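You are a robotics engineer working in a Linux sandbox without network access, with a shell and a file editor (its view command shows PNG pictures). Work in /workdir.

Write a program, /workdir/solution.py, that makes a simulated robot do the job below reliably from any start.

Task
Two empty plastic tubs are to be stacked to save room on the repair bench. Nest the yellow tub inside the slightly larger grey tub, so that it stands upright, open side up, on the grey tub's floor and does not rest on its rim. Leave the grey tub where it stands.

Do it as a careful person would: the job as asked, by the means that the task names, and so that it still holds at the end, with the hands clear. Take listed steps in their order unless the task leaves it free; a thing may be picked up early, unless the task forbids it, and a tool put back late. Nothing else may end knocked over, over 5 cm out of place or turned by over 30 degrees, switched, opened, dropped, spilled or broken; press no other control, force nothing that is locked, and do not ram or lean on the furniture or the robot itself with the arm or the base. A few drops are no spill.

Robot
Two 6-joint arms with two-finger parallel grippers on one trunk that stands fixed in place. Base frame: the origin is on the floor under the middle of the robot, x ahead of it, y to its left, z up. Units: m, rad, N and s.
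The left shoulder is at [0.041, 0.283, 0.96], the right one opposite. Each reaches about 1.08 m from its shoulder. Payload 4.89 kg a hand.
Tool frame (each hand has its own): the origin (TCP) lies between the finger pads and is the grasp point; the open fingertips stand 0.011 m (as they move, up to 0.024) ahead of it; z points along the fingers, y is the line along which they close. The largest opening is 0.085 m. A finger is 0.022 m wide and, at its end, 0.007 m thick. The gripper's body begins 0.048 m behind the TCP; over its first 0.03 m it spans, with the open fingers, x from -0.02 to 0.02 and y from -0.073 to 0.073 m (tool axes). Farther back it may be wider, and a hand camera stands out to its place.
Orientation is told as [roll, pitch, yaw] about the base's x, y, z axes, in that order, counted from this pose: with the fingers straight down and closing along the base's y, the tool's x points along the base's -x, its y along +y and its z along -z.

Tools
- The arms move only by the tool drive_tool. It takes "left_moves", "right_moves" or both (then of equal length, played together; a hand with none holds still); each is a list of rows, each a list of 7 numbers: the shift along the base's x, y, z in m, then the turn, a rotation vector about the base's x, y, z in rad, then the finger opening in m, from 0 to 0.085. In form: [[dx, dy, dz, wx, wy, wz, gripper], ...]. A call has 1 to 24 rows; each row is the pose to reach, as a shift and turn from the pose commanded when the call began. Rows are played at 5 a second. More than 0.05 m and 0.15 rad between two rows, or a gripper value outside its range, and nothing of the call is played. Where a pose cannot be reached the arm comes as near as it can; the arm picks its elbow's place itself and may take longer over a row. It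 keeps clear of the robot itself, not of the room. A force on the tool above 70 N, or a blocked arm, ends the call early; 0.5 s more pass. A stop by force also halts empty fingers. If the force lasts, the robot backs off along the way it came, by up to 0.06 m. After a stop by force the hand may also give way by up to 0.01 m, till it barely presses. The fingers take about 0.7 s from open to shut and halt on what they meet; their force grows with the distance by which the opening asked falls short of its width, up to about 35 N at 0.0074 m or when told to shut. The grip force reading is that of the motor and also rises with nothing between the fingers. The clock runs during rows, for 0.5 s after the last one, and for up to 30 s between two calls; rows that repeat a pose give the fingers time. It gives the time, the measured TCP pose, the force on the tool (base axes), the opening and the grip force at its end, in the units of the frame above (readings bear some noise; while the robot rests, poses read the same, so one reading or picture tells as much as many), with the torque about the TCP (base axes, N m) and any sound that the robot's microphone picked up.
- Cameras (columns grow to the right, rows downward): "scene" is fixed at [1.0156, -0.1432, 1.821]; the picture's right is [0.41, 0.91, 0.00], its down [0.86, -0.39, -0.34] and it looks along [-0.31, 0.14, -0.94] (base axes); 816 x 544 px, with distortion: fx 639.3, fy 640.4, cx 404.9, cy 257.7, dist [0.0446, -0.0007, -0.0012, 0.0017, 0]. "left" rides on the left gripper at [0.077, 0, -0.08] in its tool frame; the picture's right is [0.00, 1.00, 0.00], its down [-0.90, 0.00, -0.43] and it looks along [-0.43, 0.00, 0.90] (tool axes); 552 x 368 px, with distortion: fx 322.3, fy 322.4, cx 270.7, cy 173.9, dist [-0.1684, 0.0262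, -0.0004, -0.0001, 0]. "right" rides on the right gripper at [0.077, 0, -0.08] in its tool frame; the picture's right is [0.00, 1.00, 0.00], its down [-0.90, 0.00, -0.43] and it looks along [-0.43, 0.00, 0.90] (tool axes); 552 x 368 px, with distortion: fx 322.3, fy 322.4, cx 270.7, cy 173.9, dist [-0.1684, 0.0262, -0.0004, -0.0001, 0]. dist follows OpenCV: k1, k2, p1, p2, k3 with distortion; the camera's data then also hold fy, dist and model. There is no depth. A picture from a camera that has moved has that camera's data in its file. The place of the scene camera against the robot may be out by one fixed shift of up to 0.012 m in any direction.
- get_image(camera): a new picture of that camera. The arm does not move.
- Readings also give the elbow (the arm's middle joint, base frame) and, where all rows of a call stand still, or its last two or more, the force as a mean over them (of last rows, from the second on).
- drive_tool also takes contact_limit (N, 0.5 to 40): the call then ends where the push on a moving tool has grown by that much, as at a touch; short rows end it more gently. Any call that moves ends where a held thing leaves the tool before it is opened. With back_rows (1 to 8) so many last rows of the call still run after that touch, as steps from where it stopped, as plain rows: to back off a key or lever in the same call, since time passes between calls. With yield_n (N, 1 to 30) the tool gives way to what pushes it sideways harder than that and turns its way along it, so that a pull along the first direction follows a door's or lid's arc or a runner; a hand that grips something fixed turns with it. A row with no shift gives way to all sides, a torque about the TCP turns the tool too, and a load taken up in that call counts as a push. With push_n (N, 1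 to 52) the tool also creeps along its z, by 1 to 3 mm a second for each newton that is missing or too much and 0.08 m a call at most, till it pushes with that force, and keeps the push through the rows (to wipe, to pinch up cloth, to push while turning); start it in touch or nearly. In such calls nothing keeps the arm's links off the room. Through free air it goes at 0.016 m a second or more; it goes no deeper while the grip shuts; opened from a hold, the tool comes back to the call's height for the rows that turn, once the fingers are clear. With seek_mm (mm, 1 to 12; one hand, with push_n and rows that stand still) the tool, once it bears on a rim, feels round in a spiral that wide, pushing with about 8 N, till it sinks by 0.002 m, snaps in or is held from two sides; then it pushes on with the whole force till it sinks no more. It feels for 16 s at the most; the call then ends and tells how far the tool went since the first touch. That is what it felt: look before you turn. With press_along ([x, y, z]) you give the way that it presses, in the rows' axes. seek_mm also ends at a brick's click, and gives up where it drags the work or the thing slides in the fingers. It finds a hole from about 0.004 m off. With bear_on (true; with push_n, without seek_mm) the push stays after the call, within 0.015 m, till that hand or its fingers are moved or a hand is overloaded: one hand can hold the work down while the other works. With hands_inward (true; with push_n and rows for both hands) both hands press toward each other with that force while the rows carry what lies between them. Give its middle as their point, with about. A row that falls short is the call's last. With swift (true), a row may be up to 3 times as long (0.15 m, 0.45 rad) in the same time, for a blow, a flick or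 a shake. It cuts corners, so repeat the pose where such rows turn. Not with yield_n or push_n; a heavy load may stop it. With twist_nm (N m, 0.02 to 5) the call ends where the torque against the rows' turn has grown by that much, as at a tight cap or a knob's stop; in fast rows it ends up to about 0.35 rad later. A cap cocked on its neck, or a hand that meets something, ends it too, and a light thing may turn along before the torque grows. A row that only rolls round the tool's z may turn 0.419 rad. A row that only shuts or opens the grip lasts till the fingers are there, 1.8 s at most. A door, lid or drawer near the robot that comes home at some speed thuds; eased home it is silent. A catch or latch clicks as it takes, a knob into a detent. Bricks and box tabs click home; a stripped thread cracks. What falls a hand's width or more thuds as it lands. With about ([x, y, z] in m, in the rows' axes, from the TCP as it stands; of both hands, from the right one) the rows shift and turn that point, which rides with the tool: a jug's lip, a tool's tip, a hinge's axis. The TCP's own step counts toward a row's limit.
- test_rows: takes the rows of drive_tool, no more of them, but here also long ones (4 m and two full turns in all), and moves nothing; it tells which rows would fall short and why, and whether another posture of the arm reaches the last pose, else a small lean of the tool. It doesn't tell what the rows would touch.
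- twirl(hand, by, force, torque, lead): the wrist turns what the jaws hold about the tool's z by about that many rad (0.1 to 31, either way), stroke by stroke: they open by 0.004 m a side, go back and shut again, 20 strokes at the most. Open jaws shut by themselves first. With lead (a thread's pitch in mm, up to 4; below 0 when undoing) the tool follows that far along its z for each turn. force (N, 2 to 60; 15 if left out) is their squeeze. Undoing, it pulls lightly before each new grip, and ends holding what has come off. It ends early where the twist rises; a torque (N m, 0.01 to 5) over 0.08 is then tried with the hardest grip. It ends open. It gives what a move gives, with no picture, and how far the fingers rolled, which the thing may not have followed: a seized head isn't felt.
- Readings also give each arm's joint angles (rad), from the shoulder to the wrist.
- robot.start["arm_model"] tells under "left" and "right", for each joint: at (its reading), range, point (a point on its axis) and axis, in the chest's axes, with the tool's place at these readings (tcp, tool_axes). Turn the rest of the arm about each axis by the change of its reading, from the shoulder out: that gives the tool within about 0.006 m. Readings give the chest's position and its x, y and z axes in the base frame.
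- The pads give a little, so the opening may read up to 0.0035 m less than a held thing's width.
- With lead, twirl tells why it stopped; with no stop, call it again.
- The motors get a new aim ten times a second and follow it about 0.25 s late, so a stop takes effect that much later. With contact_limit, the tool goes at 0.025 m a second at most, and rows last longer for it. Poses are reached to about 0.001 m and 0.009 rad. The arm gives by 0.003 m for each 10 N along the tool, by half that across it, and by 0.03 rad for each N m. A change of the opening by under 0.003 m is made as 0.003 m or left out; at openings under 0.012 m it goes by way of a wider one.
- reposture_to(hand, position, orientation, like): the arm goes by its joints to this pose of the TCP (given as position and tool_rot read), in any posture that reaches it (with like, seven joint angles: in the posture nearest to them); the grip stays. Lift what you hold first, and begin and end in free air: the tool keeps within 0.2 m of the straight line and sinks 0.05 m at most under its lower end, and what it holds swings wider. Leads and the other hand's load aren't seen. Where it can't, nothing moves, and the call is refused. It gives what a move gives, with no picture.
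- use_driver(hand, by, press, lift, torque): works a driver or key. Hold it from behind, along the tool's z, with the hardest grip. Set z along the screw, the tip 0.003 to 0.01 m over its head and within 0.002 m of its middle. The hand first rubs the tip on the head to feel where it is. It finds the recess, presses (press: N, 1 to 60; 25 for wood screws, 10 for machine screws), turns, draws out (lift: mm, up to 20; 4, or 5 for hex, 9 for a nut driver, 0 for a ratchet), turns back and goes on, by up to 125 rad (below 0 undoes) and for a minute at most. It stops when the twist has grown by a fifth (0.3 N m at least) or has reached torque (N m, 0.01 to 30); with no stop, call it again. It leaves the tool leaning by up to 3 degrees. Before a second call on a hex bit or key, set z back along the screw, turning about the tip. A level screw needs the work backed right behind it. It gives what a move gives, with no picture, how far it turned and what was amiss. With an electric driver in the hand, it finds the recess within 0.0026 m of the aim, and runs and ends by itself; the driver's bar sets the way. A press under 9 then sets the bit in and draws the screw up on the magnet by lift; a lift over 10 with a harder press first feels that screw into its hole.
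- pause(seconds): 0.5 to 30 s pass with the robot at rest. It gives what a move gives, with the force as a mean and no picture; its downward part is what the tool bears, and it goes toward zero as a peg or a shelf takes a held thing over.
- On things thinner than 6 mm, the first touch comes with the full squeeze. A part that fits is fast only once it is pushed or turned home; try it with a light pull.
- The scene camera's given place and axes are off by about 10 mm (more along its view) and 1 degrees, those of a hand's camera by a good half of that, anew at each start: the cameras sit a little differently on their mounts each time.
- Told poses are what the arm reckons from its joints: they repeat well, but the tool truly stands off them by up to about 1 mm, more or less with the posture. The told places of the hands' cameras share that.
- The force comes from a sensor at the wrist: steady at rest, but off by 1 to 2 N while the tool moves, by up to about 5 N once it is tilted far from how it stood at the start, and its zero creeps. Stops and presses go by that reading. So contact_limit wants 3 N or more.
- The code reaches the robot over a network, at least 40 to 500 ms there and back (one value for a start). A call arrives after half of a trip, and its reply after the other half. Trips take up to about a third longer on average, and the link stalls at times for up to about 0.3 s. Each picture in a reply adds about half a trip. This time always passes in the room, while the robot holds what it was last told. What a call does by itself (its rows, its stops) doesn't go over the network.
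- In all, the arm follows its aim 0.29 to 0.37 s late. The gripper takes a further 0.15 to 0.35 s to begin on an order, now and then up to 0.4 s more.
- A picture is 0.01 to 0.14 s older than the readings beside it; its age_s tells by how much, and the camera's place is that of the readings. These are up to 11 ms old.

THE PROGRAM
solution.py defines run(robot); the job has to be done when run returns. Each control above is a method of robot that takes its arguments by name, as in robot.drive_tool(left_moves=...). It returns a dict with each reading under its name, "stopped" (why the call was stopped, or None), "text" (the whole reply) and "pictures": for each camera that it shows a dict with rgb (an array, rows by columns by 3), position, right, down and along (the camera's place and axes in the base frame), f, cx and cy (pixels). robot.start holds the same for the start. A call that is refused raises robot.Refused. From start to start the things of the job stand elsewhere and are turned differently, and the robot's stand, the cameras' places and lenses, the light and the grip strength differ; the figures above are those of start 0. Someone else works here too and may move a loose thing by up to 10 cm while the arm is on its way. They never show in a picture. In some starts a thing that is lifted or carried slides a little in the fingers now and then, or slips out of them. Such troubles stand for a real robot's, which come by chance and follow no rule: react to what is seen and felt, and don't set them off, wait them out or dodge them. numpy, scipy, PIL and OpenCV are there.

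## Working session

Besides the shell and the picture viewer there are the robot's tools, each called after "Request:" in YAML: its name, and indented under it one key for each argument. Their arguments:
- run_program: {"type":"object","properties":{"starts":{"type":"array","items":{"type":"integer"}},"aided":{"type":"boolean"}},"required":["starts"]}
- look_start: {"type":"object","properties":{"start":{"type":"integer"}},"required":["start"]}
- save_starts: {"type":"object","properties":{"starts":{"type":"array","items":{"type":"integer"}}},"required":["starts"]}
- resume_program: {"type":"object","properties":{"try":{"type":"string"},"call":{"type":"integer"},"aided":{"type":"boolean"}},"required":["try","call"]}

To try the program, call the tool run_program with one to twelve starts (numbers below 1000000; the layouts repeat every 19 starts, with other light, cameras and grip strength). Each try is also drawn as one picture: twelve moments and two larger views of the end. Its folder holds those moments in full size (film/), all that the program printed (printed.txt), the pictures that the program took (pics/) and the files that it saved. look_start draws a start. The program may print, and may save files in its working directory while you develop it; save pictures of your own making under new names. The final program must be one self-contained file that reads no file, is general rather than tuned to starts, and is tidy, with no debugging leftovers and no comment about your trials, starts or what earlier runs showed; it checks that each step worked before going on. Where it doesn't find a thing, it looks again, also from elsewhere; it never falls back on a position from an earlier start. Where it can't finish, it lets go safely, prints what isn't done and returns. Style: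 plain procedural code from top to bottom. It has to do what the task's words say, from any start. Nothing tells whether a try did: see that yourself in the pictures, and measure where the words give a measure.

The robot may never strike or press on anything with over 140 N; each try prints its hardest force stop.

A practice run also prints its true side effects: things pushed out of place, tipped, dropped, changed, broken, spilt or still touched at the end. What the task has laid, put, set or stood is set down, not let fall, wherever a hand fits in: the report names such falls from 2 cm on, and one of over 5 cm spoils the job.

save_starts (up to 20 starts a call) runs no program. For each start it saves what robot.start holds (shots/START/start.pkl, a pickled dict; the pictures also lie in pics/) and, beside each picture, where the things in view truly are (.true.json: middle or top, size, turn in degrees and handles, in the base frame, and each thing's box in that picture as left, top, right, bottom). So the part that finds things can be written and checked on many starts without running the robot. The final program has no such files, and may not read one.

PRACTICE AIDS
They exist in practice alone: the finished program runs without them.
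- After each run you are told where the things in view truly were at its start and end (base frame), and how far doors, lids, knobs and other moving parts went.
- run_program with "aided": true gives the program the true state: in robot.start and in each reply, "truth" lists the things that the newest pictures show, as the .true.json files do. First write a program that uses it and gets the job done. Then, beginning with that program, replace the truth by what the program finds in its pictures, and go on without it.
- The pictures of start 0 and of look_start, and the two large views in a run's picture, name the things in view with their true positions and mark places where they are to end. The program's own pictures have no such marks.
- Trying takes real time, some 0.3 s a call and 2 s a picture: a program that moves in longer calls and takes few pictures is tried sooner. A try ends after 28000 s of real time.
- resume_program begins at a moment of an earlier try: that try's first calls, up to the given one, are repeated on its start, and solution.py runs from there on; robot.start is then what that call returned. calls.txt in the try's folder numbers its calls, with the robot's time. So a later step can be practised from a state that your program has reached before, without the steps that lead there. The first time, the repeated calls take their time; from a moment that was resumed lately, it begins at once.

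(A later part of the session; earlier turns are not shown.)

Request:
run_program:
  starts: [0,1,2,3,4,6,7,8,9,11,13,18]
  aided: true

```text
start 0: the program ran to its end; ended at 82 s after 52 calls; force stops 0; side effects: none; picture: runs/005_start0/film.png
truly, at the start (base frame, m): frets tub middle [0.91, 0.106, 0.925], turned -28.0 degrees; scrap tape tub top [0.873, -0.22, 0.883], turned 180.0 degrees; amplifier valve middle [0.692, 0.546, 0.895], turned -88.0 degrees; valve tester power switch middle [0.814, 0.495, 0.965], turned to -7.0 degrees (shut -7.0, open 7.0)
truly, at the end (base frame, m): frets tub middle [0.874, -0.219, 0.929], turned 0.0 degrees; scrap tape tub top [0.873, -0.22, 0.883], turned 180.0 degrees
truly, parts that move: valve tester power switch turns from -7 (shut) to 7 (open) degrees: -7 at the start, -7 to -7 on the way, -7 at the end; valve tester test key slides from 0 (shut) to 3 (open) mm: -0 at the start, -0 to -0 on the way, -0 at the end; polish spray trigger turns from 0 (shut) to 20 (open) degrees: -0 at the start, -0 to -0 on the way, -0 at the end
[0] LOC0  Y [0.909 0.104 0.921] t0.0 y151.1 ERR [-1 -2 -4] -0.9 tt0 | G [ 0.867 -0.224  0.92 ] t0.0 y-1.1 ERR [-6 -4  0] -1.1 ttNone | 3.3s y26/0.02 g28/0.00
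[6] LOC1  Y [0.909 0.107 0.924] t0.0 y152.0 ERR [-1  1 -1] 0.0 tt0 | G [ 0.871 -0.222  0.92 ] t0.0 y-0.3 ERR [-2 -2  0] -0.3 ttNone | 1.1s y60/0.01 g53/0.02
   PLAN ('left', array([0.108, 0.   , 0.032, 0.   , 0.   , 1.571])) 0.4s
[12] LOC2  Y [0.908 0.103 0.922] t0.0 y152.3 ERR [-2 -3 -3] 0.3 tt0 | G [ 0.87  -0.225  0.92 ] t0.0 y-0.3 ERR [-3 -5  0] -0.3 tt0 | 2.8s y49/0.04 g27/0.00
[22] LOC3 held  Y [0.907 0.103 1.031] t1.0 y152.2 ERR [-2 -4 -1] -0.8 tt1 | G [ 0.87  -0.225  0.92 ] t0.0 y-0.3 ERR [-3 -5  0] -0.3 tt0 | 0.9s y39/0.02 g26/0.00
[26] LOC4 held  Y [0.897 0.032 1.027] t0.4 y179.8 ERR [-2 -2 -1] -0.2 tt1 | G [ 0.871 -0.223  0.92 ] t0.0 y-0.0 ERR [-2 -3  0] -0.0 tt0 | 0.9s y34/0.01 g31/0.04
   MOVE! {'left': ([0.793, 0.027, 0.935, 0.007, -0.006, -1.566], [0.7927, 0.027, 0.9542], 0.0028, [-0.3, -0.3, -0.9])} stopped in row 13 (left hand): the force on the tool changed by as muc
[39] LOC5  Y [0.9   0.031 0.922] t0.0 y-179.7 ERR [-2 -1 -3] 0.3 tt0 | G [ 0.871 -0.223  0.919] t0.0 y-0.0 ERR [-2 -3 -1] -0.0 ttNone | 1.0s y59/0.00 g54/0.01
   PLAN ('right', array([ 0.108,  0.   ,  0.032, -0.   ,  0.25 ,  1.571])) 0.0s
[48] LOC6  Y [0.901 0.033 0.926] t0.0 y-179.6 ERR [-1  1  1] 0.4 tt0 | G [ 0.873 -0.22   0.921] t0.0 y-0.1 ERR [0 0 1] -0.1 tt0 | 2.4s y49/0.02 g31/0.01
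[58] LOC7 held  Y [0.901 0.031 1.027] t1.4 y-179.6 ERR [ 0 -1 -1] 0.4 tt1 | G [ 0.873 -0.222  0.92 ] t0.0 y-0.3 ERR [ 0 -2  0] -0.3 tt0 | 0.8s y36/0.01 g24/0.01
[64] LOC8 held  Y [ 0.873 -0.221  1.029] t1.6 y179.3 ERR [ 0 -1 -1] 0.3 tt1 | G [ 0.873 -0.221  0.919] t0.0 y-0.0 ERR [ 0 -1 -1] -0.0 tt0 | 0.8s y38/0.00 g24/0.00
   MOVE! {'right': ([0.764, -0.22, 0.94, 0.034, 0.25, -1.559], [0.7637, -0.2185, 0.9614], 0.0028, [0.1, 0.9, -1.3])} stopped in row 12 (right hand): the force on the tool changed by as mu
[82] LOC9  Y [ 0.875 -0.22   0.927] t0.0 y-179.7 ERR [ 1 -1 -2] 0.3 tt0 | G [ 0.873 -0.221  0.92 ] t0.0 y-0.1 ERR [ 0 -1  0] -0.1 ttNone | 2.2s y60/0.04 g51/0.01
Done: the yellow tub stands on the grey tub's floor.

start 1: the program ran to its end; ended at 55 s after 32 calls; force stops 0; side effects: none; picture: runs/005_start1/film.png
truly, at the start (base frame, m): frets tub middle [0.781, 0.252, 0.925], turned 150.0 degrees; scrap tape tub top [0.82, -0.096, 0.883], turned 180.0 degrees; valve tester power switch middle [0.814, 0.545, 0.965], turned to -7.0 degrees (shut -7.0, open 7.0); amplifier valve middle [0.692, 0.596, 0.895], turned -88.0 degrees; valve tester test key middle [0.81, 0.62, 0.963], slid to -0.0 (shut 0.0, open 0.003); amplifier valve middle [0.691, 0.691, 0.895], turned 83.0 degrees; valve tester heater v selector middle [0.808, 0.715, 0.969], turned to 0.0 degrees (shut 0.0, open 150.0); valve tester middle [0.87, 0.64, 0.921], turned -90.0 degrees; scrap tape tub middle [0.82, -0.096, 0.92], turned 180.0 degrees
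truly, at the end (base frame, m): frets tub middle [0.821, -0.095, 0.929], turned 180.0 degrees; scrap tape tub top [0.82, -0.096, 0.883], turned 180.0 degrees
truly, parts that move: valve tester power switch turns from -7 (shut) to 7 (open) degrees: -7 at the start, -7 to -7 on the way, -7 at the end; valve tester test key slides from 0 (shut) to 3 (open) mm: -0 at the start, -0 to -0 on the way, -0 at the end; valve tester heater v selector turns from 0 (shut) to 150 (open) degrees: 0 at the start, 0 to 0 on the way, 0 at the end
[0] LOC0  Y [0.79  0.256 0.928] t0.0 y149.5 ERR [9 4 3] -0.5 tt0 | G [ 0.828 -0.096  0.921] t0.0 y-0.8 ERR [8 0 1] -0.8 tt0 | 1.1s y34/0.02 g33/0.00
[4] LOC1  Y [0.776 0.253 0.929] t0.0 y150.1 ERR [-5  1  4] 0.1 tt0 | G [ 0.816 -0.096  0.922] t0.0 y0.1 ERR [-4  0  2] 0.1 ttNone | 1.0s y54/0.00 g56/0.00
   PLAN ('left', array([ 0.108,  0.   ,  0.032,  0.   ,  0.25 , -1.571])) 0.0s
[12] LOC2  Y [0.781 0.255 0.927] t0.0 y150.2 ERR [0 3 2] 0.2 tt0 | G [ 0.821 -0.095  0.921] t0.0 y0.1 ERR [1 1 1] 0.1 tt0 | 3.2s y50/0.02 g28/0.00
[24] LOC3 held  Y [0.779 0.255 1.031] t1.8 y150.9 ERR [-1  2  4] 0.9 tt1 | G [ 0.821 -0.094  0.921] t0.0 y-0.0 ERR [1 2 1] -0.0 tt0 | 0.9s y37/0.01 g28/0.00
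[31] LOC4 held  Y [ 0.822 -0.094  1.021] t0.6 y179.5 ERR [0 1 2] 0.5 tt1 | G [ 0.821 -0.094  0.921] t0.0 y0.1 ERR [1 2 1] 0.1 tt0 | 0.9s y36/0.02 g30/0.03
[35] LOC5 held  Y [ 0.821 -0.094  1.03 ] t0.6 y179.8 ERR [0 2 2] -0.2 tt0 | G [ 0.821 -0.093  0.92 ] t0.0 y0.0 ERR [1 3 0] 0.0 tt0 | 0.9s y37/0.02 g28/0.03
   MOVE! {'left': ([0.712, -0.093, 0.945, -0.023, 0.247, 1.567], [0.7119, -0.0925, 0.9688], 0.0031, [-0.2, 0.3, -0.5])} stopped in row 12 (left hand): the force on the tool changed by as muc
[53] LOC6  Y [ 0.822 -0.096  0.93 ] t0.0 y179.9 ERR [ 1 -1  1] -0.1 tt0 | G [ 0.82  -0.096  0.921] t0.0 y0.1 ERR [0 0 1] 0.1 ttNone | 2.5s y60/0.05 g60/0.02
Done: the yellow tub stands on the grey tub's floor.

start 2: the program ran to its end; ended at 77 s after 54 calls; force stops 0; side effects: none; picture: runs/005_start2/film.png
truly, at the start (base frame, m): frets tub middle [0.802, 0.309, 0.925], turned -73.0 degrees; scrap tape tub top [0.82, -0.223, 0.883], turned 180.0 degrees; scrap tape tub middle [0.82, -0.223, 0.92], turned 180.0 degrees; valve tester power switch middle [0.814, 0.545, 0.965], turned to -7.0 degrees (shut -7.0, open 7.0); amplifier valve middle [0.692, 0.596, 0.895], turned -88.0 degrees; valve tester test key middle [0.81, 0.62, 0.963], slid to -0.0 (shut 0.0, open 0.003); amplifier valve middle [0.691, 0.691, 0.895], turned 83.0 degrees; valve tester middle [0.87, 0.64, 0.921], turned -90.0 degrees; valve tester heater v selector middle [0.808, 0.715, 0.969], turned to 0.0 degrees (shut 0.0, open 150.0)
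truly, at the end (base frame, m): frets tub middle [0.82, -0.222, 0.929], turned -180.0 degrees; scrap tape tub top [0.82, -0.223, 0.883], turned 180.0 degrees
truly, parts that move: valve tester power switch turns from -7 (shut) to 7 (open) degrees: -7 at the start, -7 to -7 on the way, -7 at the end; valve tester test key slides from 0 (shut) to 3 (open) mm: -0 at the start, -0 to -0 on the way, -0 at the end; valve tester heater v selector turns from 0 (shut) to 150 (open) degrees: 0 at the start, 0 to 0 on the way, 0 at the end; polish spray trigger turns from 0 (shut) to 20 (open) degrees: -0 at the start, -0 to -0 on the way, -0 at the end
[0] LOC0  Y [0.814 0.313 0.92 ] t0.0 y107.6 ERR [12  4 -5] 0.6 tt0 | G [ 0.831 -0.219  0.92 ] t0.0 y-0.1 ERR [11  4  0] -0.1 tt0 | 3.3s y32/0.03 g27/0.00
[6] LOC1  Y [0.812 0.3   0.926] t0.0 y107.2 ERR [10 -9  1] 0.2 tt0 | G [ 0.831 -0.231  0.921] t0.0 y-0.3 ERR [11 -8  1] -0.3 tt0 | 1.0s y50/0.01 g57/0.01
   PLAN ('left', array([ 0.108,  0.   ,  0.032,  0.   ,  0.   , -1.571])) 0.6s
[12] LOC2  Y [0.813 0.308 0.923] t0.0 y106.9 ERR [11 -1 -2] -0.1 tt0 | G [ 0.83  -0.228  0.92 ] t0.0 y-0.1 ERR [10 -5  0] -0.1 tt0 | 2.9s y51/0.02 g17/0.00
[22] LOC3 held  Y [0.811 0.306 1.027] t0.6 y106.6 ERR [8 0 1] -0.4 tt1 | G [ 0.831 -0.226  0.92 ] t0.0 y0.4 ERR [11 -3  0] 0.4 tt0 | 1.1s y41/0.01 g19/0.00
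[27] LOC4 held  Y [0.809 0.061 1.026] t0.6 y90.1 ERR [ 7 -2  4] 0.1 tt1 | G [ 0.831 -0.226  0.92 ] t0.0 y0.2 ERR [11 -3  0] 0.2 tt0 | 0.9s y38/0.01 g29/0.00
   MOVE! {'left': ([0.814, 0.17, 0.941, -0.021, 0.006, 0.001], [0.8139, 0.1704, 0.9664], 0.0032, [-0.2, -0.5, -3.1])} stopped in row 12 (left hand): the force on the tool changed by as muc
[40] LOC5  Y [0.811 0.058 0.926] t0.0 y90.3 ERR [ 8 -3  1] 0.3 tt0 | G [ 0.828 -0.227  0.921] t0.0 y-0.2 ERR [ 8 -4  1] -0.2 ttNone | 0.9s y58/0.00 g55/0.00
   PLAN ('right', array([-0.108,  0.   ,  0.032,  0.   , -0.25 , -1.571])) 0.0s
[46] LOC6  Y [0.811 0.057 0.925] t0.0 y90.5 ERR [ 8 -4  0] 0.5 tt0 | G [ 0.828 -0.229  0.921] t0.0 y-0.1 ERR [ 8 -6  1] -0.1 tt0 | 1.0s y46/0.00 g38/0.01
[55] LOC7 held  Y [0.807 0.053 1.031] t0.8 y90.5 ERR [ 5 -4  2] -0.5 tt1 | G [ 0.828 -0.229  0.92 ] t0.0 y179.6 ERR [ 8 -6  0] -0.4 tt0 | 0.8s y41/0.02 g30/0.01
[60] LOC8 held  Y [ 0.833 -0.226  1.027] t0.3 y-0.9 ERR [ 2 -3  0] -0.9 tt1 | G [ 0.823 -0.226  0.921] t0.0 y179.4 ERR [ 3 -3  1] -0.6 tt0 | 0.7s y29/0.02 g28/0.01
[62] LOC9 held  Y [ 0.824 -0.227  1.028] t0.2 y-0.2 ERR [ 2 -4 -1] -0.2 tt1 | G [ 0.822 -0.227  0.921] t0.0 y179.4 ERR [ 2 -4  1] -0.6 tt0 | 0.6s y31/0.02 g27/0.02
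   MOVE! {'right': ([0.712, -0.232, 0.941, 0.005, -0.252, -1.572], [0.7116, -0.2316, 0.9607], 0.0032, [-0.9, -0.1, -2.1])} stopped in row 12 (right hand): the force on the tool changed by as mu
[77] LOC10  Y [ 0.824 -0.225  0.929] t0.0 y0.2 ERR [ 4 -3  0] 0.2 tt0 | G [ 0.822 -0.227  0.921] t0.0 y179.7 ERR [ 2 -4  1] -0.3 ttNone | 0.8s y60/0.00 g53/0.00
Done: the yellow tub stands on the grey tub's floor.

start 3: the program ran to its end; ended at 87 s after 52 calls; force stops 0; side effects: none; picture: runs/005_start3/film.png
truly, at the start (base frame, m): frets tub middle [0.912, 0.075, 0.925], turned 141.0 degrees; scrap tape tub top [0.82, -0.309, 0.883], turned 180.0 degrees; scrap tape tub middle [0.82, -0.309, 0.92], turned 180.0 degrees
truly, at the end (base frame, m): frets tub middle [0.82, -0.31, 0.929], turned 180.0 degrees; scrap tape tub top [0.82, -0.309, 0.883], turned 180.0 degrees
truly, parts that move: valve tester power switch turns from -7 (shut) to 7 (open) degrees: -7 at the start, -7 to -7 on the way, -7 at the end; polish spray trigger turns from 0 (shut) to 20 (open) degrees: -0 at the start, -0 to -0 on the way, -0 at the end
[0] LOC0  Y [0.906 0.076 0.926] t0.0 y141.0 ERR [-6  1  1] 0.0 tt0 | G [ 0.818 -0.31   0.921] t0.0 y0.3 ERR [-2 -1  1] 0.3 tt0 | 1.3s y26/0.01 g32/0.00
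[4] LOC1  Y [0.911 0.077 0.925] t0.0 y140.8 ERR [-1  2  0] -0.2 tt0 | G [ 0.819 -0.311  0.921] t0.0 y-0.3 ERR [-1 -2  1] -0.3 ttNone | 1.0s y58/0.01 g58/0.02
   PLAN ('left', array([0.108, 0.   , 0.032, 0.   , 0.   , 1.571])) 0.5s
[10] LOC2  Y [0.913 0.075 0.921] t0.0 y140.7 ERR [ 1  0 -4] -0.3 tt0 | G [ 0.82  -0.312  0.92 ] t0.0 y-0.4 ERR [ 0 -3  0] -0.4 tt0 | 2.8s y49/0.03 g24/0.00
[21] LOC3 held  Y [0.912 0.074 1.031] t1.8 y140.7 ERR [ 1 -1 -1] -0.3 tt1 | G [ 0.819 -0.313  0.92 ] t0.0 y-0.4 ERR [-1 -4  0] -0.4 tt0 | 0.9s y38/0.01 g25/0.00
[25] LOC4 held  Y [0.839 0.    1.032] t0.5 y135.0 ERR [ 0 -1  2] -0.0 tt1 | G [ 0.82  -0.312  0.921] t0.0 y0.1 ERR [ 0 -3  1] 0.1 tt0 | 1.0s y38/0.01 g27/0.00
   MOVE! {'left': ([0.764, 0.078, 0.931, 0.014, 0.004, -2.359], [0.7634, 0.0785, 0.9532], 0.0027, [-0.3, 0.6, -1.5])} stopped in row 12 (left hand): the force on the tool changed by as muc
[40] LOC5  Y [0.841 0.001 0.924] t0.0 y134.9 ERR [ 1  0 -1] -0.1 tt0 | G [ 0.819 -0.311  0.921] t0.0 y-0.2 ERR [-1 -2  1] -0.2 ttNone | 0.9s y58/0.00 g56/0.02
   PLAN ('right', array([ 0.108,  0.   ,  0.032, -0.   ,  0.25 ,  1.571])) 0.0s
[50] LOC6  Y [0.842 0.001 0.925] t0.0 y135.1 ERR [2 0 0] 0.1 tt0 | G [ 0.82  -0.311  0.921] t0.0 y-0.2 ERR [ 0 -2  1] -0.2 tt0 | 2.5s y45/0.06 g31/0.00
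[61] LOC7 held  Y [ 8.440e-01 -1.000e-03  1.026e+00] t1.1 y136.0 ERR [ 3 -2 -2] 1.0 tt1 | G [ 0.82  -0.312  0.92 ] t0.0 y-0.3 ERR [ 0 -3  0] -0.3 tt0 | 2.6s y34/0.03 g29/0.00
[68] LOC8 held  Y [ 0.818 -0.317  1.032] t1.4 y178.1 ERR [ 1 -4  0] 0.1 tt1 | G [ 0.82  -0.313  0.919] t0.0 y-0.5 ERR [ 0 -4 -1] -0.5 tt0 | 0.7s y39/0.02 g31/0.02
   MOVE! {'right': ([0.711, -0.309, 0.94, 0.019, 0.25, -1.568], [0.7108, -0.3079, 0.9613], 0.0033, [-0.5, 0.4, -1.9])} stopped in row 12 (right hand): the force on the tool changed by as mu
[86] LOC9  Y [ 0.822 -0.314  0.93 ] t0.0 y179.5 ERR [ 2 -4  1] -0.5 tt0 | G [ 0.821 -0.312  0.92 ] t0.0 y-0.2 ERR [ 1 -3  0] -0.2 ttNone | 2.2s y60/0.04 g55/0.02
Done: the yellow tub stands on the grey tub's floor.

start 4: the program ran to its end; ended at 84 s after 51 calls; force stops 0; side effects: none; picture: runs/005_start4/film.png
truly, at the start (base frame, m): frets tub middle [0.922, 0.278, 0.925], turned -92.0 degrees; scrap tape tub top [0.863, -0.17, 0.883], turned 180.0 degrees; scrap tape tub middle [0.863, -0.17, 0.92], turned 180.0 degrees; valve tester power switch middle [0.814, 0.545, 0.965], turned to -7.0 degrees (shut -7.0, open 7.0); amplifier valve middle [0.692, 0.596, 0.895], turned -88.0 degrees; valve tester test key middle [0.81, 0.62, 0.963], slid to -0.0 (shut 0.0, open 0.003)
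truly, at the end (base frame, m): frets tub middle [0.864, -0.171, 0.929], turned -180.0 degrees; scrap tape tub top [0.863, -0.17, 0.883], turned 180.0 degrees
truly, parts that move: valve tester power switch turns from -7 (shut) to 7 (open) degrees: -7 at the start, -7 to -7 on the way, -7 at the end; valve tester test key slides from 0 (shut) to 3 (open) mm: -0 at the start, -0 to -0 on the way, -0 at the end; valve tester heater v selector turns from 0 (shut) to 150 (open) degrees: 0 at the start, 0 to 0 on the way, 0 at the end; polish spray trigger turns from 0 (shut) to 20 (open) degrees: -0 at the start, -0 to -0 on the way, -0 at the end
[0] LOC0  Y [0.921 0.273 0.924] t0.0 y88.4 ERR [-1 -5 -1] 0.4 tt0 | G [ 0.865 -0.173  0.921] t0.0 y-0.1 ERR [ 2 -3  1] -0.1 tt0 | 1.2s y25/0.02 g25/0.00
[4] LOC1  Y [0.928 0.276 0.925] t0.0 y88.4 ERR [ 6 -2  0] 0.4 tt0 | G [ 0.868 -0.171  0.919] t0.0 y-0.2 ERR [ 5 -1 -1] -0.2 ttNone | 1.0s y59/0.01 g52/0.01
   PLAN ('left', array([0.   , 0.088, 0.032, 0.   , 0.   , 0.   ])) 0.3s
[12] LOC2  Y [0.923 0.28  0.924] t0.0 y88.5 ERR [ 1  2 -1] 0.5 tt0 | G [ 0.864 -0.169  0.919] t0.0 y-0.1 ERR [ 1  1 -1] -0.1 tt0 | 2.8s y46/0.02 g21/0.00
[23] LOC3 held  Y [0.923 0.28  1.03 ] t1.4 y88.0 ERR [1 1 1] 0.0 tt1 | G [ 0.863 -0.169  0.92 ] t0.0 y-0.4 ERR [0 1 0] -0.4 tt0 | 0.9s y33/0.01 g21/0.00
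[27] LOC4 held  Y [0.779 0.121 1.029] t0.3 y90.6 ERR [0 1 0] -0.4 tt0 | G [ 0.863 -0.17   0.919] t0.0 y-0.3 ERR [ 0  0 -1] -0.3 tt0 | 0.9s y37/0.01 g26/0.00
   MOVE! {'left': ([0.691, 0.12, 0.936, -0.013, -0.003, 1.569], [0.6906, 0.1197, 0.9563], 0.0029, [0.0, 0.9, -2.5])} stopped in row 12 (left hand): the force on the tool changed by as muc
[46] LOC5  Y [0.781 0.119 0.926] t0.0 y90.3 ERR [1 0 1] 0.3 tt0 | G [ 0.864 -0.17   0.92 ] t0.0 y-0.2 ERR [1 0 0] -0.2 ttNone | 1.0s y55/0.00 g54/0.00
   PLAN ('right', array([-0.108,  0.   ,  0.032,  0.   ,  0.25 ,  1.571])) 0.0s
[53] LOC6  Y [0.78  0.117 0.926] t0.0 y90.3 ERR [ 0 -2  1] 0.3 tt0 | G [ 0.863 -0.172  0.921] t0.0 y-0.1 ERR [ 0 -2  1] -0.1 tt0 | 2.7s y46/0.04 g37/0.00
[64] LOC7 held  Y [0.779 0.115 1.029] t1.3 y90.8 ERR [ 0 -2  2] 0.8 tt1 | G [ 0.862 -0.172  0.921] t0.0 y0.1 ERR [-1 -2  1] 0.1 tt0 | 2.3s y37/0.03 g32/0.00
[70] LOC8 held  Y [ 0.863 -0.172  1.028] t1.0 y-0.3 ERR [-1 -1  0] -0.3 tt1 | G [ 0.864 -0.173  0.921] t0.0 y0.1 ERR [ 1 -3  1] 0.1 tt0 | 0.6s y33/0.01 g27/0.02
   MOVE! {'right': ([0.755, -0.174, 0.94, -0.02, 0.259, 1.57], [0.7544, -0.1734, 0.9632], 0.0032, [-0.5, 1.1, -2.4])} stopped in row 12 (right hand): the force on the tool changed by as mu
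[84] LOC9  Y [ 0.865 -0.173  0.928] t0.0 y0.6 ERR [ 1 -2 -1] 0.6 tt0 | G [ 0.864 -0.172  0.92 ] t0.0 y-0.1 ERR [ 1 -2  0] -0.1 ttNone | 2.1s y56/0.05 g49/0.00
Done: the yellow tub stands on the grey tub's floor.

start 6: the program ran to its end; ended at 54 s after 28 calls; force stops 0; side effects: none; picture: runs/005_start6/film.png
truly, at the start (base frame, m): frets tub middle [0.748, 0.201, 0.925], turned -86.0 degrees; scrap tape tub top [0.687, -0.12, 0.883], turned 180.0 degrees; scrap tape tub middle [0.687, -0.12, 0.92], turned 180.0 degrees
truly, at the end (base frame, m): frets tub middle [0.687, -0.121, 0.929], turned 0.0 degrees; scrap tape tub top [0.687, -0.12, 0.883], turned 180.0 degrees
truly, parts that move: valve tester power switch turns from -7 (shut) to 7 (open) degrees: -7 at the start, -7 to -7 on the way, -7 at the end; valve tester test key slides from 0 (shut) to 3 (open) mm: -0 at the start, -0 to -0 on the way, -0 at the end; polish spray trigger turns from 0 (shut) to 20 (open) degrees: -0 at the start, -0 to -0 on the way, -0 at the end
[0] LOC0  Y [0.748 0.204 0.928] t0.0 y94.1 ERR [0 3 3] 0.1 tt0 | G [ 0.688 -0.116  0.92 ] t0.0 y-0.2 ERR [1 4 0] -0.2 tt0 | 1.2s y39/0.02 g46/0.00
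[5] LOC1  Y [0.75  0.197 0.923] t0.0 y93.8 ERR [ 2 -4 -2] -0.2 tt0 | G [ 0.688 -0.123  0.92 ] t0.0 y0.1 ERR [ 1 -3  0] 0.1 ttNone | 1.0s y60/0.00 g57/0.00
   PLAN ('left', array([ 0.108,  0.   ,  0.032,  0.   ,  0.   , -1.571])) 0.0s
[11] LOC2  Y [0.75  0.201 0.925] t0.0 y93.9 ERR [2 0 0] -0.1 tt0 | G [ 0.689 -0.12   0.92 ] t0.0 y0.2 ERR [2 0 0] 0.2 tt0 | 2.7s y52/0.02 g25/0.00
[23] LOC3 held  Y [0.749 0.202 1.032] t2.2 y93.2 ERR [1 0 3] -0.8 tt1 | G [ 0.687 -0.122  0.92 ] t0.0 y0.4 ERR [ 0 -2  0] 0.4 tt0 | 0.9s y42/0.02 g25/0.00
[31] LOC4 held  Y [ 0.686 -0.116  1.026] t1.7 y-179.4 ERR [0 6 0] -0.4 tt2 | G [ 0.688 -0.116  0.92 ] t0.0 y-0.2 ERR [1 4 0] -0.2 tt0 | 2.7s y39/0.02 g29/0.01
   MOVE! {'left': ([0.579, -0.121, 0.94, -0.023, 0.006, 1.571], [0.5782, -0.12, 0.9614], 0.0032, [0.3, -0.2, -0.8])} stopped in row 12 (left hand): the force on the tool changed by as muc
[53] LOC5  Y [ 0.689 -0.119  0.929] t0.0 y-179.8 ERR [2 2 0] 0.2 tt0 | G [ 0.689 -0.118  0.92 ] t0.0 y0.1 ERR [2 2 0] 0.1 ttNone | 2.5s y60/0.04 g55/0.01
Done: the yellow tub stands on the grey tub's floor.

start 7: the program ran to its end; ended at 170 s after 92 calls; force stops 0; side effects: none; picture: runs/005_start7/film.png
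truly, at the start (base frame, m): frets tub middle [0.697, 0.351, 0.925], turned 22.0 degrees; scrap tape tub top [0.82, -0.129, 0.883], turned 180.0 degrees; scrap tape tub middle [0.82, -0.129, 0.92], turned 180.0 degrees
truly, at the end (base frame, m): frets tub middle [0.818, -0.129, 0.929], turned 0.0 degrees; scrap tape tub top [0.82, -0.129, 0.883], turned 180.0 degrees
truly, parts that move: valve tester power switch turns from -7 (shut) to 7 (open) degrees: -7 at the start, -7 to -7 on the way, -7 at the end; valve tester test key slides from 0 (shut) to 3 (open) mm: -0 at the start, -0 to -0 on the way, -0 at the end; valve tester heater v selector turns from 0 (shut) to 150 (open) degrees: 0 at the start, 0 to 0 on the way, 0 at the end
0])} stopped in row 9 (left hand): the held thing left the tool; the comman
Looking again: the tub slipped out of the fingers.
[76] LOC6  Y [0.725 0.2   0.925] t0.0 y-164.1 ERR [0 1 0] -0.1 tt0 | G [ 0.821 -0.129  0.921] t0.0 y-0.1 ERR [1 0 1] -0.1 ttNone | 2.4s y53/0.02 g59/0.00
   PLAN ('right', array([0.108, 0.   , 0.032, 0.   , 0.   , 1.571])) 0.0s
[85] LOC7  Y [0.727 0.197 0.925] t0.0 y-163.9 ERR [ 2 -2  0] 0.1 tt0 | G [ 0.823 -0.133  0.92 ] t0.0 y-0.2 ERR [ 3 -4  0] -0.2 tt0 | 0.9s y49/0.01 g33/0.00
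   MOVE! {'right': ([0.623, 0.167, 1.062, 0.0, 0.0, -1.29], [0.6229, 0.1674, 1.0467], 0.0, [-0.2, -0.3, -0.1])} stopped in row 6 (right hand): the held thing left the tool; the comma
Looking again: the tub slipped out of the fingers.
[102] LOC8  Y [0.729 0.2   0.925] t0.0 y-164.1 ERR [2 0 0] -0.1 tt0 | G [ 0.821 -0.13   0.921] t0.0 y-0.2 ERR [ 1 -1  1] -0.2 ttNone | 0.8s y54/0.01 g58/0.00
   PLAN ('right', array([0.108, 0.   , 0.032, 0.   , 0.   , 1.571])) 0.0s
[110] LOC9  Y [0.73  0.198 0.925] t0.0 y-163.9 ERR [ 3 -2  0] 0.1 tt0 | G [ 0.822 -0.133  0.921] t0.0 y0.0 ERR [ 2 -4  1] 0.0 tt0 | 0.8s y49/0.02 g33/0.01
   MOVE! {'right': ([0.626, 0.168, 1.062, -0.0, 0.0, -1.291], [0.6258, 0.1681, 1.0618], 0.0, [0.4, -0.5, -0.3])} stopped in row 6 (right hand): the held thing left the tool; the comma
Looking again: the tub slipped out of the fingers.
[127] LOC10  Y [0.733 0.2   0.925] t0.0 y-164.1 ERR [ 2 -1  0] -0.1 tt0 | G [ 0.822 -0.131  0.921] t0.0 y-0.1 ERR [ 2 -2  1] -0.1 ttNone | 0.8s y53/0.00 g59/0.00
   PLAN ('right', array([0.108, 0.   , 0.032, 0.   , 0.   , 1.571])) 0.0s
[135] LOC11  Y [0.734 0.198 0.925] t0.0 y-164.1 ERR [ 3 -3  0] -0.1 tt0 | G [ 0.823 -0.133  0.921] t0.0 y-0.1 ERR [ 3 -4  1] -0.1 tt0 | 2.1s y49/0.02 g32/0.01
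[146] LOC12 held  Y [0.734 0.198 1.03 ] t1.2 y-164.5 ERR [ 2 -3  1] -0.5 tt1 | G [ 0.822 -0.133  0.92 ] t0.0 y-0.0 ERR [ 2 -4  0] -0.0 tt0 | 0.8s y38/0.01 g30/0.01
[151] LOC13 held  Y [ 0.824 -0.132  1.024] t0.1 y-179.4 ERR [ 3 -3 -1] 0.6 tt0 | G [ 0.821 -0.133  0.92 ] t0.0 y-0.2 ERR [ 1 -4  0] -0.2 tt0 | 0.6s y37/0.01 g25/0.03
   MOVE! {'right': ([0.71, -0.132, 0.943, 0.01, -0.004, -1.576], [0.7097, -0.1325, 0.9637], 0.0027, [0.0, -0.3, -2.5])} stopped in row 12 (right hand): the force on the tool changed by as mu
[169] LOC14  Y [ 0.82  -0.131  0.928] t0.0 y179.7 ERR [ 2 -2 -1] -0.3 tt0 | G [ 0.821 -0.131  0.921] t0.0 y-0.0 ERR [ 1 -2  1] -0.0 ttNone | 2.1s y60/0.05 g55/0.02
Done: the yellow tub stands on the grey tub's floor.

start 8: the program ran to its end; ended at 43 s after 27 calls; force stops 0; side effects: none; picture: runs/005_start8/film.png
truly, at the start (base frame, m): frets tub middle [0.784, 0.101, 0.925], turned 39.0 degrees; scrap tape tub top [0.87, -0.225, 0.883], turned 180.0 degrees
truly, at the end (base frame, m): frets tub middle [0.87, -0.224, 0.929], turned 0.0 degrees; scrap tape tub top [0.87, -0.225, 0.883], turned 180.0 degrees
truly, parts that move: valve tester power switch turns from -7 (shut) to 7 (open) degrees: -7 at the start, -7 to -7 on the way, -7 at the end
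[0] LOC0  Y [0.784 0.102 0.928] t0.0 y38.2 ERR [0 1 3] -0.8 tt0 | G [ 0.868 -0.223  0.92 ] t0.0 y-0.4 ERR [-2  2  0] -0.4 ttNone | 2.8s y34/0.05 g33/0.00
[6] LOC1  Y [0.784 0.104 0.927] t0.0 y38.4 ERR [0 3 2] -0.6 tt0 | G [ 0.87  -0.223  0.921] t0.0 y-0.2 ERR [0 2 1] -0.2 ttNone | 1.0s y56/0.00 g58/0.00
   PLAN ('right', array([-0.108,  0.   ,  0.032,  0.   ,  0.   , -1.571])) 0.0s
[12] LOC2  Y [0.786 0.104 0.925] t0.0 y38.8 ERR [2 3 0] -0.2 tt0 | G [ 0.872 -0.223  0.92 ] t0.0 y-0.2 ERR [2 2 0] -0.2 tt0 | 0.9s y46/0.02 g33/0.00
[20] LOC3 held  Y [0.788 0.104 1.03 ] t1.2 y38.2 ERR [2 1 1] -0.8 tt1 | G [ 0.873 -0.223  0.92 ] t0.0 y-0.7 ERR [3 2 0] -0.7 tt0 | 0.9s y35/0.01 g33/0.00
[26] LOC4 held  Y [ 0.872 -0.219  1.029] t1.0 y-0.3 ERR [2 2 0] -0.3 tt0 | G [ 0.872 -0.223  0.92 ] t0.0 y-0.3 ERR [2 2 0] -0.3 tt0 | 0.7s y34/0.01 g24/0.02
   MOVE! {'right': ([0.761, -0.224, 0.941, 0.003, -0.006, -1.57], [0.7616, -0.2241, 0.9609], 0.0027, [0.1, 0.3, -1.8])} stopped in row 12 (right hand): the force on the tool changed by as mu
[42] LOC5  Y [ 0.872 -0.222  0.928] t0.0 y-0.0 ERR [ 2  2 -1] -0.0 tt0 | G [ 0.871 -0.223  0.921] t0.0 y-0.1 ERR [1 2 1] -0.1 ttNone | 0.8s y60/0.01 g55/0.03
Done: the yellow tub stands on the grey tub's floor.

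start 9: the program ran to its end; ended at 64 s after 37 calls; force stops 0; side effects: none; picture: runs/005_start9/film.png
truly, at the start (base frame, m): frets tub middle [0.824, -0.01, 0.925], turned 173.0 degrees; scrap tape tub top [0.87, -0.289, 0.883], turned 180.0 degrees
truly, at the end (base frame, m): frets tub middle [0.87, -0.29, 0.929], turned 180.0 degrees; scrap tape tub top [0.87, -0.289, 0.883], turned 180.0 degrees
[0] LOC0  Y [ 0.823 -0.004  0.923] t0.0 y-6.5 ERR [-1  6 -2] 0.5 tt0 | G [ 0.868 -0.284  0.92 ] t0.0 y0.0 ERR [-2  5  0] 0.0 ttNone | 2.9s y35/0.05 g32/0.00
[6] LOC1  Y [ 0.829 -0.015  0.917] t13.2 y-6.6 ERR [ 5 -5 -8] 0.4 tt0 | G [ 0.87  -0.289  0.92 ] t0.0 y-0.4 ERR [0 0 0] -0.4 ttNone | 2.8s y42/0.03 g58/0.00
   PLAN ('right', array([-0.108,  0.   ,  0.032,  0.   ,  0.   ,  1.571])) 0.0s
[14] LOC2  Y [ 0.822 -0.007  0.928] t0.0 y-6.5 ERR [-2  3  3] 0.5 tt0 | G [ 0.866 -0.288  0.921] t0.0 y-0.5 ERR [-4  1  1] -0.5 tt0 | 1.0s y46/0.02 g33/0.00
Looking again: a tub is not where it was.
[22] LOC3  Y [ 0.826 -0.01   0.925] t0.0 y-6.7 ERR [2 0 0] 0.3 tt0 | G [ 0.871 -0.289  0.921] t0.0 y-0.2 ERR [1 0 1] -0.2 ttNone | 0.9s y57/0.00 g58/0.00
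   PLAN ('right', array([-0.108,  0.   ,  0.032,  0.   ,  0.   , -1.571])) 0.0s
[30] LOC4  Y [ 0.825 -0.015  0.924] t0.0 y-6.8 ERR [ 1 -5 -1] 0.2 tt0 | G [ 0.87  -0.294  0.92 ] t0.0 y-0.6 ERR [ 0 -5  0] -0.6 tt0 | 2.9s y47/0.02 g36/0.02
[41] LOC5 held  Y [ 0.828 -0.015  1.03 ] t0.7 y-7.5 ERR [ 2 -3  1] -0.5 tt1 | G [ 0.87  -0.295  0.92 ] t0.0 y-0.3 ERR [ 0 -6  0] -0.3 tt0 | 1.0s y34/0.01 g24/0.01
[46] LOC6 held  Y [ 0.868 -0.295  1.028] t0.7 y0.3 ERR [ 1 -3  0] 0.3 tt1 | G [ 0.871 -0.294  0.92 ] t0.0 y-0.2 ERR [ 1 -5  0] -0.2 tt0 | 0.7s y36/0.01 g28/0.01
   MOVE! {'right': ([0.761, -0.293, 0.939, 0.013, -0.013, -1.576], [0.7609, -0.2931, 0.9605], 0.0028, [-0.9, 0.1, -1.0])} stopped in row 12 (right hand): the force on the tool changed by as mu
[63] LOC7  Y [ 0.87  -0.293  0.929] t0.0 y-0.2 ERR [ 0 -3  0] -0.2 tt0 | G [ 0.87  -0.292  0.921] t0.0 y-0.2 ERR [ 0 -3  1] -0.2 ttNone | 0.7s y60/0.01 g55/0.01
Done: the yellow tub stands on the grey tub's floor.

start 11: the program ran to its end; ended at 129 s after 83 calls; force stops 0; side effects: none; picture: runs/005_start11/film.png
truly, at the start (base frame, m): frets tub middle [0.75, 0.248, 0.925], turned 172.0 degrees; scrap tape tub top [0.82, -0.267, 0.883], turned -180.0 degrees; scrap tape tub middle [0.82, -0.267, 0.92], turned -180.0 degrees; valve tester power switch middle [0.814, 0.495, 0.965], turned to -7.0 degrees (shut -7.0, open 7.0); amplifier valve middle [0.692, 0.546, 0.895], turned -88.0 degrees; valve tester test key middle [0.81, 0.57, 0.963], slid to -0.0 (shut 0.0, open 0.003); amplifier valve middle [0.691, 0.641, 0.895], turned 83.0 degrees
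truly, at the end (base frame, m): frets tub middle [0.819, -0.266, 0.929], turned 179.0 degrees; scrap tape tub top [0.82, -0.267, 0.883], turned 180.0 degrees
truly, parts that move: valve tester power switch turns from -7 (shut) to 7 (open) degrees: -7 at the start, -7 to -7 on the way, -7 at the end; valve tester test key slides from 0 (shut) to 3 (open) mm: -0 at the start, -0 to -0 on the way, -0 at the end; valve tester heater v selector turns from 0 (shut) to 150 (open) degrees: 0 at the start, 0 to 0 on the way, 0 at the end
 | G [ 0.822 -0.268  0.92 ] t0.0 y0.1 ERR [ 2 -1  0] 0.1 ttNone | 1.0s y42/0.01 g29/0.00
   MOVE! {'right': ([0.647, 0.259, 1.062, -0.0, 0.44, -1.67], [0.647, 0.2594, 1.0617], 0.0, [0.3, -0.8, -0.9])} stopped in row 6 (right hand): the held thing left the tool; the comma
Looking again: the tub slipped out of the fingers.
[58] LOC5  Y [0.753 0.247 0.924] t0.0 y-2.1 ERR [ 2 -1 -1] -0.1 tt0 | G [ 0.822 -0.268  0.92 ] t0.0 y0.1 ERR [ 2 -1  0] 0.1 ttNone | 0.9s y47/0.00 g59/0.00
   PLAN ('right', array([-0.108,  0.   ,  0.032,  0.   ,  0.44 , -1.571])) 0.0s
[67] LOC6  Y [0.754 0.247 0.924] t0.0 y-1.8 ERR [ 3 -1 -1] 0.2 tt0 | G [ 0.823 -0.269  0.92 ] t0.0 y0.3 ERR [ 3 -2  0] 0.3 ttNone | 0.9s y42/0.01 g30/0.00
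[75] LOC7 held  Y [0.755 0.247 1.03 ] t1.0 y-1.3 ERR [ 2 -1  1] -0.3 tt1 | G [ 0.822 -0.269  0.92 ] t0.0 y-0.4 ERR [ 2 -2  0] -0.4 ttNone | 0.8s y33/0.01 g27/0.00
   MOVE! {'right': ([0.711, -0.268, 1.06, 0.016, 0.441, -1.578], [0.6701, 0.0509, 1.0616], 0.0, [-0.6, -0.2, -0.3]), 'left': ([0.723, 0.046, 1.28, 0.0, -0.468, -1.264], [0.6502, 0.3501, 1.2799], 0.0853, [-0.1, 1.0, -0.1])} stopped in row 9 (right hand): the held thing left the tool; the comma
Looking again: the tub slipped out of the fingers.
[89] LOC8  Y [0.762 0.105 0.924] t0.0 y3.7 ERR [ 1  0 -1] -0.3 tt0 | G [ 0.822 -0.269  0.921] t0.0 y-0.1 ERR [ 2 -2  1] -0.1 ttNone | 0.8s y53/0.00 g58/0.00
   PLAN ('right', array([-0.108,  0.   ,  0.032,  0.   ,  0.   , -1.571])) 0.0s
[95] LOC9  Y [0.764 0.104 0.925] t0.0 y4.0 ERR [ 3 -1  0] 0.0 tt0 | G [ 0.824 -0.27   0.92 ] t0.0 y-0.3 ERR [ 4 -3  0] -0.3 tt0 | 0.9s y41/0.01 g30/0.00
[104] LOC10 held  Y [0.763 0.104 1.032] t1.9 y3.2 ERR [ 0 -2  3] -0.8 tt1 | G [ 0.823 -0.268  0.92 ] t0.0 y-0.5 ERR [ 3 -1  0] -0.5 tt0 | 0.8s y32/0.00 g25/0.00
[109] LOC11 held  Y [ 0.825 -0.273  1.019] t1.6 y0.4 ERR [ 3 -6 -2] 0.4 tt1 | G [ 0.822 -0.27   0.92 ] t0.0 y-0.1 ERR [ 2 -3  0] -0.1 tt0 | 0.6s y37/0.02 g26/0.01
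[111] LOC12 held  Y [ 0.822 -0.269  1.029] t0.9 y0.6 ERR [ 4 -4  0] 0.6 tt1 | G [ 0.822 -0.27   0.92 ] t0.0 y0.1 ERR [ 2 -3  0] 0.1 tt0 | 2.1s y37/0.02 g28/0.01
   MOVE! {'right': ([0.711, -0.266, 0.949, 0.02, 0.001, -1.583], [0.7108, -0.2663, 0.9697], 0.0032, [0.0, 0.7, -1.1])} stopped in row 12 (right hand): the force on the tool changed by as mu
[128] LOC13  Y [ 0.822 -0.269  0.929] t0.0 y-0.7 ERR [ 3 -3  0] 0.3 tt0 | G [ 0.822 -0.269  0.92 ] t0.0 y0.1 ERR [ 2 -2  0] 0.1 ttNone | 0.8s y59/0.01 g55/0.00
Done: the yellow tub stands on the grey tub's floor.

start 13: the program ran to its end; ended at 87 s after 52 calls; force stops 0; side effects: none; picture: runs/005_start13/film.png
truly, at the start (base frame, m): frets tub middle [0.947, 0.139, 0.925], turned -85.0 degrees; scrap tape tub top [0.82, -0.283, 0.883], turned 180.0 degrees; scrap tape tub middle [0.82, -0.283, 0.92], turned 180.0 degrees; valve tester power switch middle [0.814, 0.495, 0.965], turned to -7.0 degrees (shut -7.0, open 7.0)
truly, at the end (base frame, m): frets tub middle [0.819, -0.284, 0.929], turned -180.0 degrees; scrap tape tub top [0.82, -0.283, 0.883], turned 180.0 degrees
truly, parts that move: valve tester power switch turns from -7 (shut) to 7 (open) degrees: -7 at the start, -7 to -7 on the way, -7 at the end; valve tester test key slides from 0 (shut) to 3 (open) mm: -0 at the start, -0 to -0 on the way, -0 at the end; valve tester heater v selector turns from 0 (shut) to 150 (open) degrees: 0 at the start, 0 to 0 on the way, 0 at the end; polish spray trigger turns from 0 (shut) to 20 (open) degrees: -0 at the start, -0 to -0 on the way, -0 at the end
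[0] LOC0  Y [0.957 0.14  0.926] t0.0 y93.8 ERR [10  1  1] -1.2 tt0 | G [ 0.823 -0.28   0.92 ] t0.0 y-0.6 ERR [3 3 0] -0.6 tt0 | 1.1s y24/0.01 g26/0.00
[4] LOC1  Y [0.947 0.139 0.923] t0.0 y94.4 ERR [ 0  0 -2] -0.6 tt0 | G [ 0.816 -0.283  0.92 ] t0.0 y-0.4 ERR [-4  0  0] -0.4 ttNone | 0.9s y58/0.01 g52/0.00
   PLAN ('left', array([ 0.   ,  0.088,  0.032, -0.   ,  0.25 , -0.   ])) 0.3s
[13] LOC2  Y [0.948 0.14  0.923] t0.0 y94.4 ERR [ 1  1 -2] -0.6 tt0 | G [ 0.817 -0.284  0.92 ] t0.0 y-0.4 ERR [-3 -1  0] -0.4 tt0 | 2.7s y45/0.03 g15/0.00
[24] LOC3 held  Y [0.946 0.138 1.03 ] t1.3 y94.1 ERR [-1  0  0] 0.1 tt1 | G [ 0.816 -0.284  0.92 ] t0.0 y-0.6 ERR [-4 -1  0] -0.6 tt0 | 0.9s y34/0.01 g15/0.00
[28] LOC4 held  Y [8.400e-01 1.000e-03 1.029e+00] t0.3 y90.2 ERR [ 0  1 -1] -0.8 tt1 | G [ 0.818 -0.284  0.92 ] t0.0 y-0.2 ERR [-2 -1  0] -0.2 tt0 | 2.8s y35/0.03 g25/0.00
   MOVE! {'left': ([0.752, -0.0, 0.936, -0.015, 0.249, 1.575], [0.7514, 0.0002, 0.9553], 0.0033, [-0.8, 0.3, -2.2])} stopped in row 12 (left hand): the force on the tool changed by as muc
[49] LOC5  Y [0.841 0.    0.924] t0.0 y90.4 ERR [ 1  1 -1] -0.6 tt0 | G [ 0.819 -0.283  0.92 ] t0.0 y-0.2 ERR [-1  0  0] -0.2 ttNone | 1.0s y60/0.00 g51/0.00
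   PLAN ('right', array([-0.108,  0.   ,  0.032,  0.   , -0.25 , -1.571])) 0.0s
[55] LOC6  Y [ 0.841 -0.     0.926] t0.0 y90.4 ERR [1 1 1] -0.6 tt0 | G [ 0.819 -0.283  0.921] t0.0 y-0.0 ERR [-1  0  1] -0.0 tt0 | 1.0s y43/0.01 g39/0.00
[64] LOC7 held  Y [ 8.430e-01 -1.000e-03  1.029e+00] t0.9 y89.8 ERR [2 0 3] -0.2 tt1 | G [ 0.82  -0.284  0.921] t0.0 y-0.3 ERR [ 0 -1  1] -0.3 tt0 | 0.9s y38/0.02 g31/0.00
[71] LOC8 held  Y [ 0.821 -0.281  1.029] t0.4 y-0.3 ERR [2 0 2] -0.3 tt0 | G [ 0.821 -0.284  0.92 ] t0.0 y-0.5 ERR [ 1 -1  0] -0.5 tt0 | 0.6s y33/0.01 g18/0.01
   MOVE! {'right': ([0.711, -0.285, 0.941, 0.013, -0.257, -1.573], [0.7102, -0.2847, 0.963], 0.0033, [-0.6, 0.0, -2.0])} stopped in row 12 (right hand): the force on the tool changed by as mu
[87] LOC9  Y [ 0.82  -0.284  0.928] t0.0 y-0.1 ERR [ 1  0 -1] -0.1 tt0 | G [ 0.82  -0.284  0.92 ] t0.0 y-0.1 ERR [ 0 -1  0] -0.1 ttNone | 2.3s y56/0.05 g49/0.00
Done: the yellow tub stands on the grey tub's floor.

start 18: the program ran to its end; ended at 53 s after 27 calls; force stops 0; side effects: none; picture: runs/005_start18/film.png
truly, at the start (base frame, m): frets tub middle [0.802, 0.356, 0.925], turned -154.0 degrees; scrap tape tub top [0.706, -0.12, 0.883], turned 180.0 degrees; scrap tape tub middle [0.706, -0.12, 0.92], turned 180.0 degrees
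truly, at the end (base frame, m): frets tub middle [0.706, -0.12, 0.929], turned 180.0 degrees; scrap tape tub top [0.706, -0.12, 0.883], turned 180.0 degrees
truly, parts that move: valve tester power switch turns from -7 (shut) to 7 (open) degrees: -7 at the start, -7 to -7 on the way, -7 at the end; valve tester test key slides from 0 (shut) to 3 (open) mm: -0 at the start, -0 to -0 on the way, -0 at the end; valve tester heater v selector turns from 0 (shut) to 150 (open) degrees: 0 at the start, 0 to 0 on the way, 0 at the end; polish spray trigger turns from 0 (shut) to 20 (open) degrees: -0 at the start, -0 to -0 on the way, -0 at the end
[0] LOC0  Y [0.803 0.357 0.927] t0.0 y26.7 ERR [1 1 2] 0.7 tt0 | G [ 0.709 -0.121  0.919] t0.0 y0.3 ERR [ 3 -1 -1] 0.3 tt0 | 1.2s y31/0.01 g34/0.00
[5] LOC1  Y [0.802 0.356 0.925] t0.0 y26.7 ERR [0 0 0] 0.7 tt0 | G [ 0.707 -0.122  0.921] t0.0 y0.2 ERR [ 1 -2  1] 0.2 ttNone | 1.3s y60/0.00 g53/0.00
   PLAN ('left', array([-0.108,  0.   ,  0.032,  0.   ,  0.   , -1.571])) 0.0s
[12] LOC2  Y [0.801 0.354 0.925] t0.0 y26.5 ERR [-1 -2  0] 0.5 tt0 | G [ 0.706 -0.125  0.92 ] t0.0 y0.3 ERR [ 0 -5  0] 0.3 tt0 | 2.9s y47/0.03 g15/0.00
[26] LOC3 held  Y [0.8   0.351 1.031] t1.4 y26.6 ERR [ 0 -4  2] -0.4 tt1 | G [ 0.706 -0.125  0.92 ] t0.0 y0.1 ERR [ 0 -5  0] 0.1 tt0 | 1.2s y34/0.02 g18/0.00
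[34] LOC4 held  Y [ 0.707 -0.123  1.029] t1.3 y0.8 ERR [-1 -2  2] 0.8 tt1 | G [ 0.705 -0.122  0.921] t0.0 y0.4 ERR [-1 -2  1] 0.4 tt0 | 0.7s y36/0.01 g25/0.02
   MOVE! {'left': ([0.597, -0.122, 0.936, 0.028, -0.001, -1.571], [0.5967, -0.1212, 0.9605], 0.0027, [-0.7, 0.2, -1.8])} stopped in row 12 (left hand): the force on the tool changed by as muc
[50] LOC5  Y [ 0.706 -0.121  0.929] t0.0 y-0.2 ERR [ 0 -1  0] -0.2 tt0 | G [ 0.705 -0.121  0.92 ] t0.0 y0.2 ERR [-1 -1  0] 0.2 ttNone | 2.6s y60/0.02 g51/0.01
Done: the yellow tub stands on the grey tub's floor.
```

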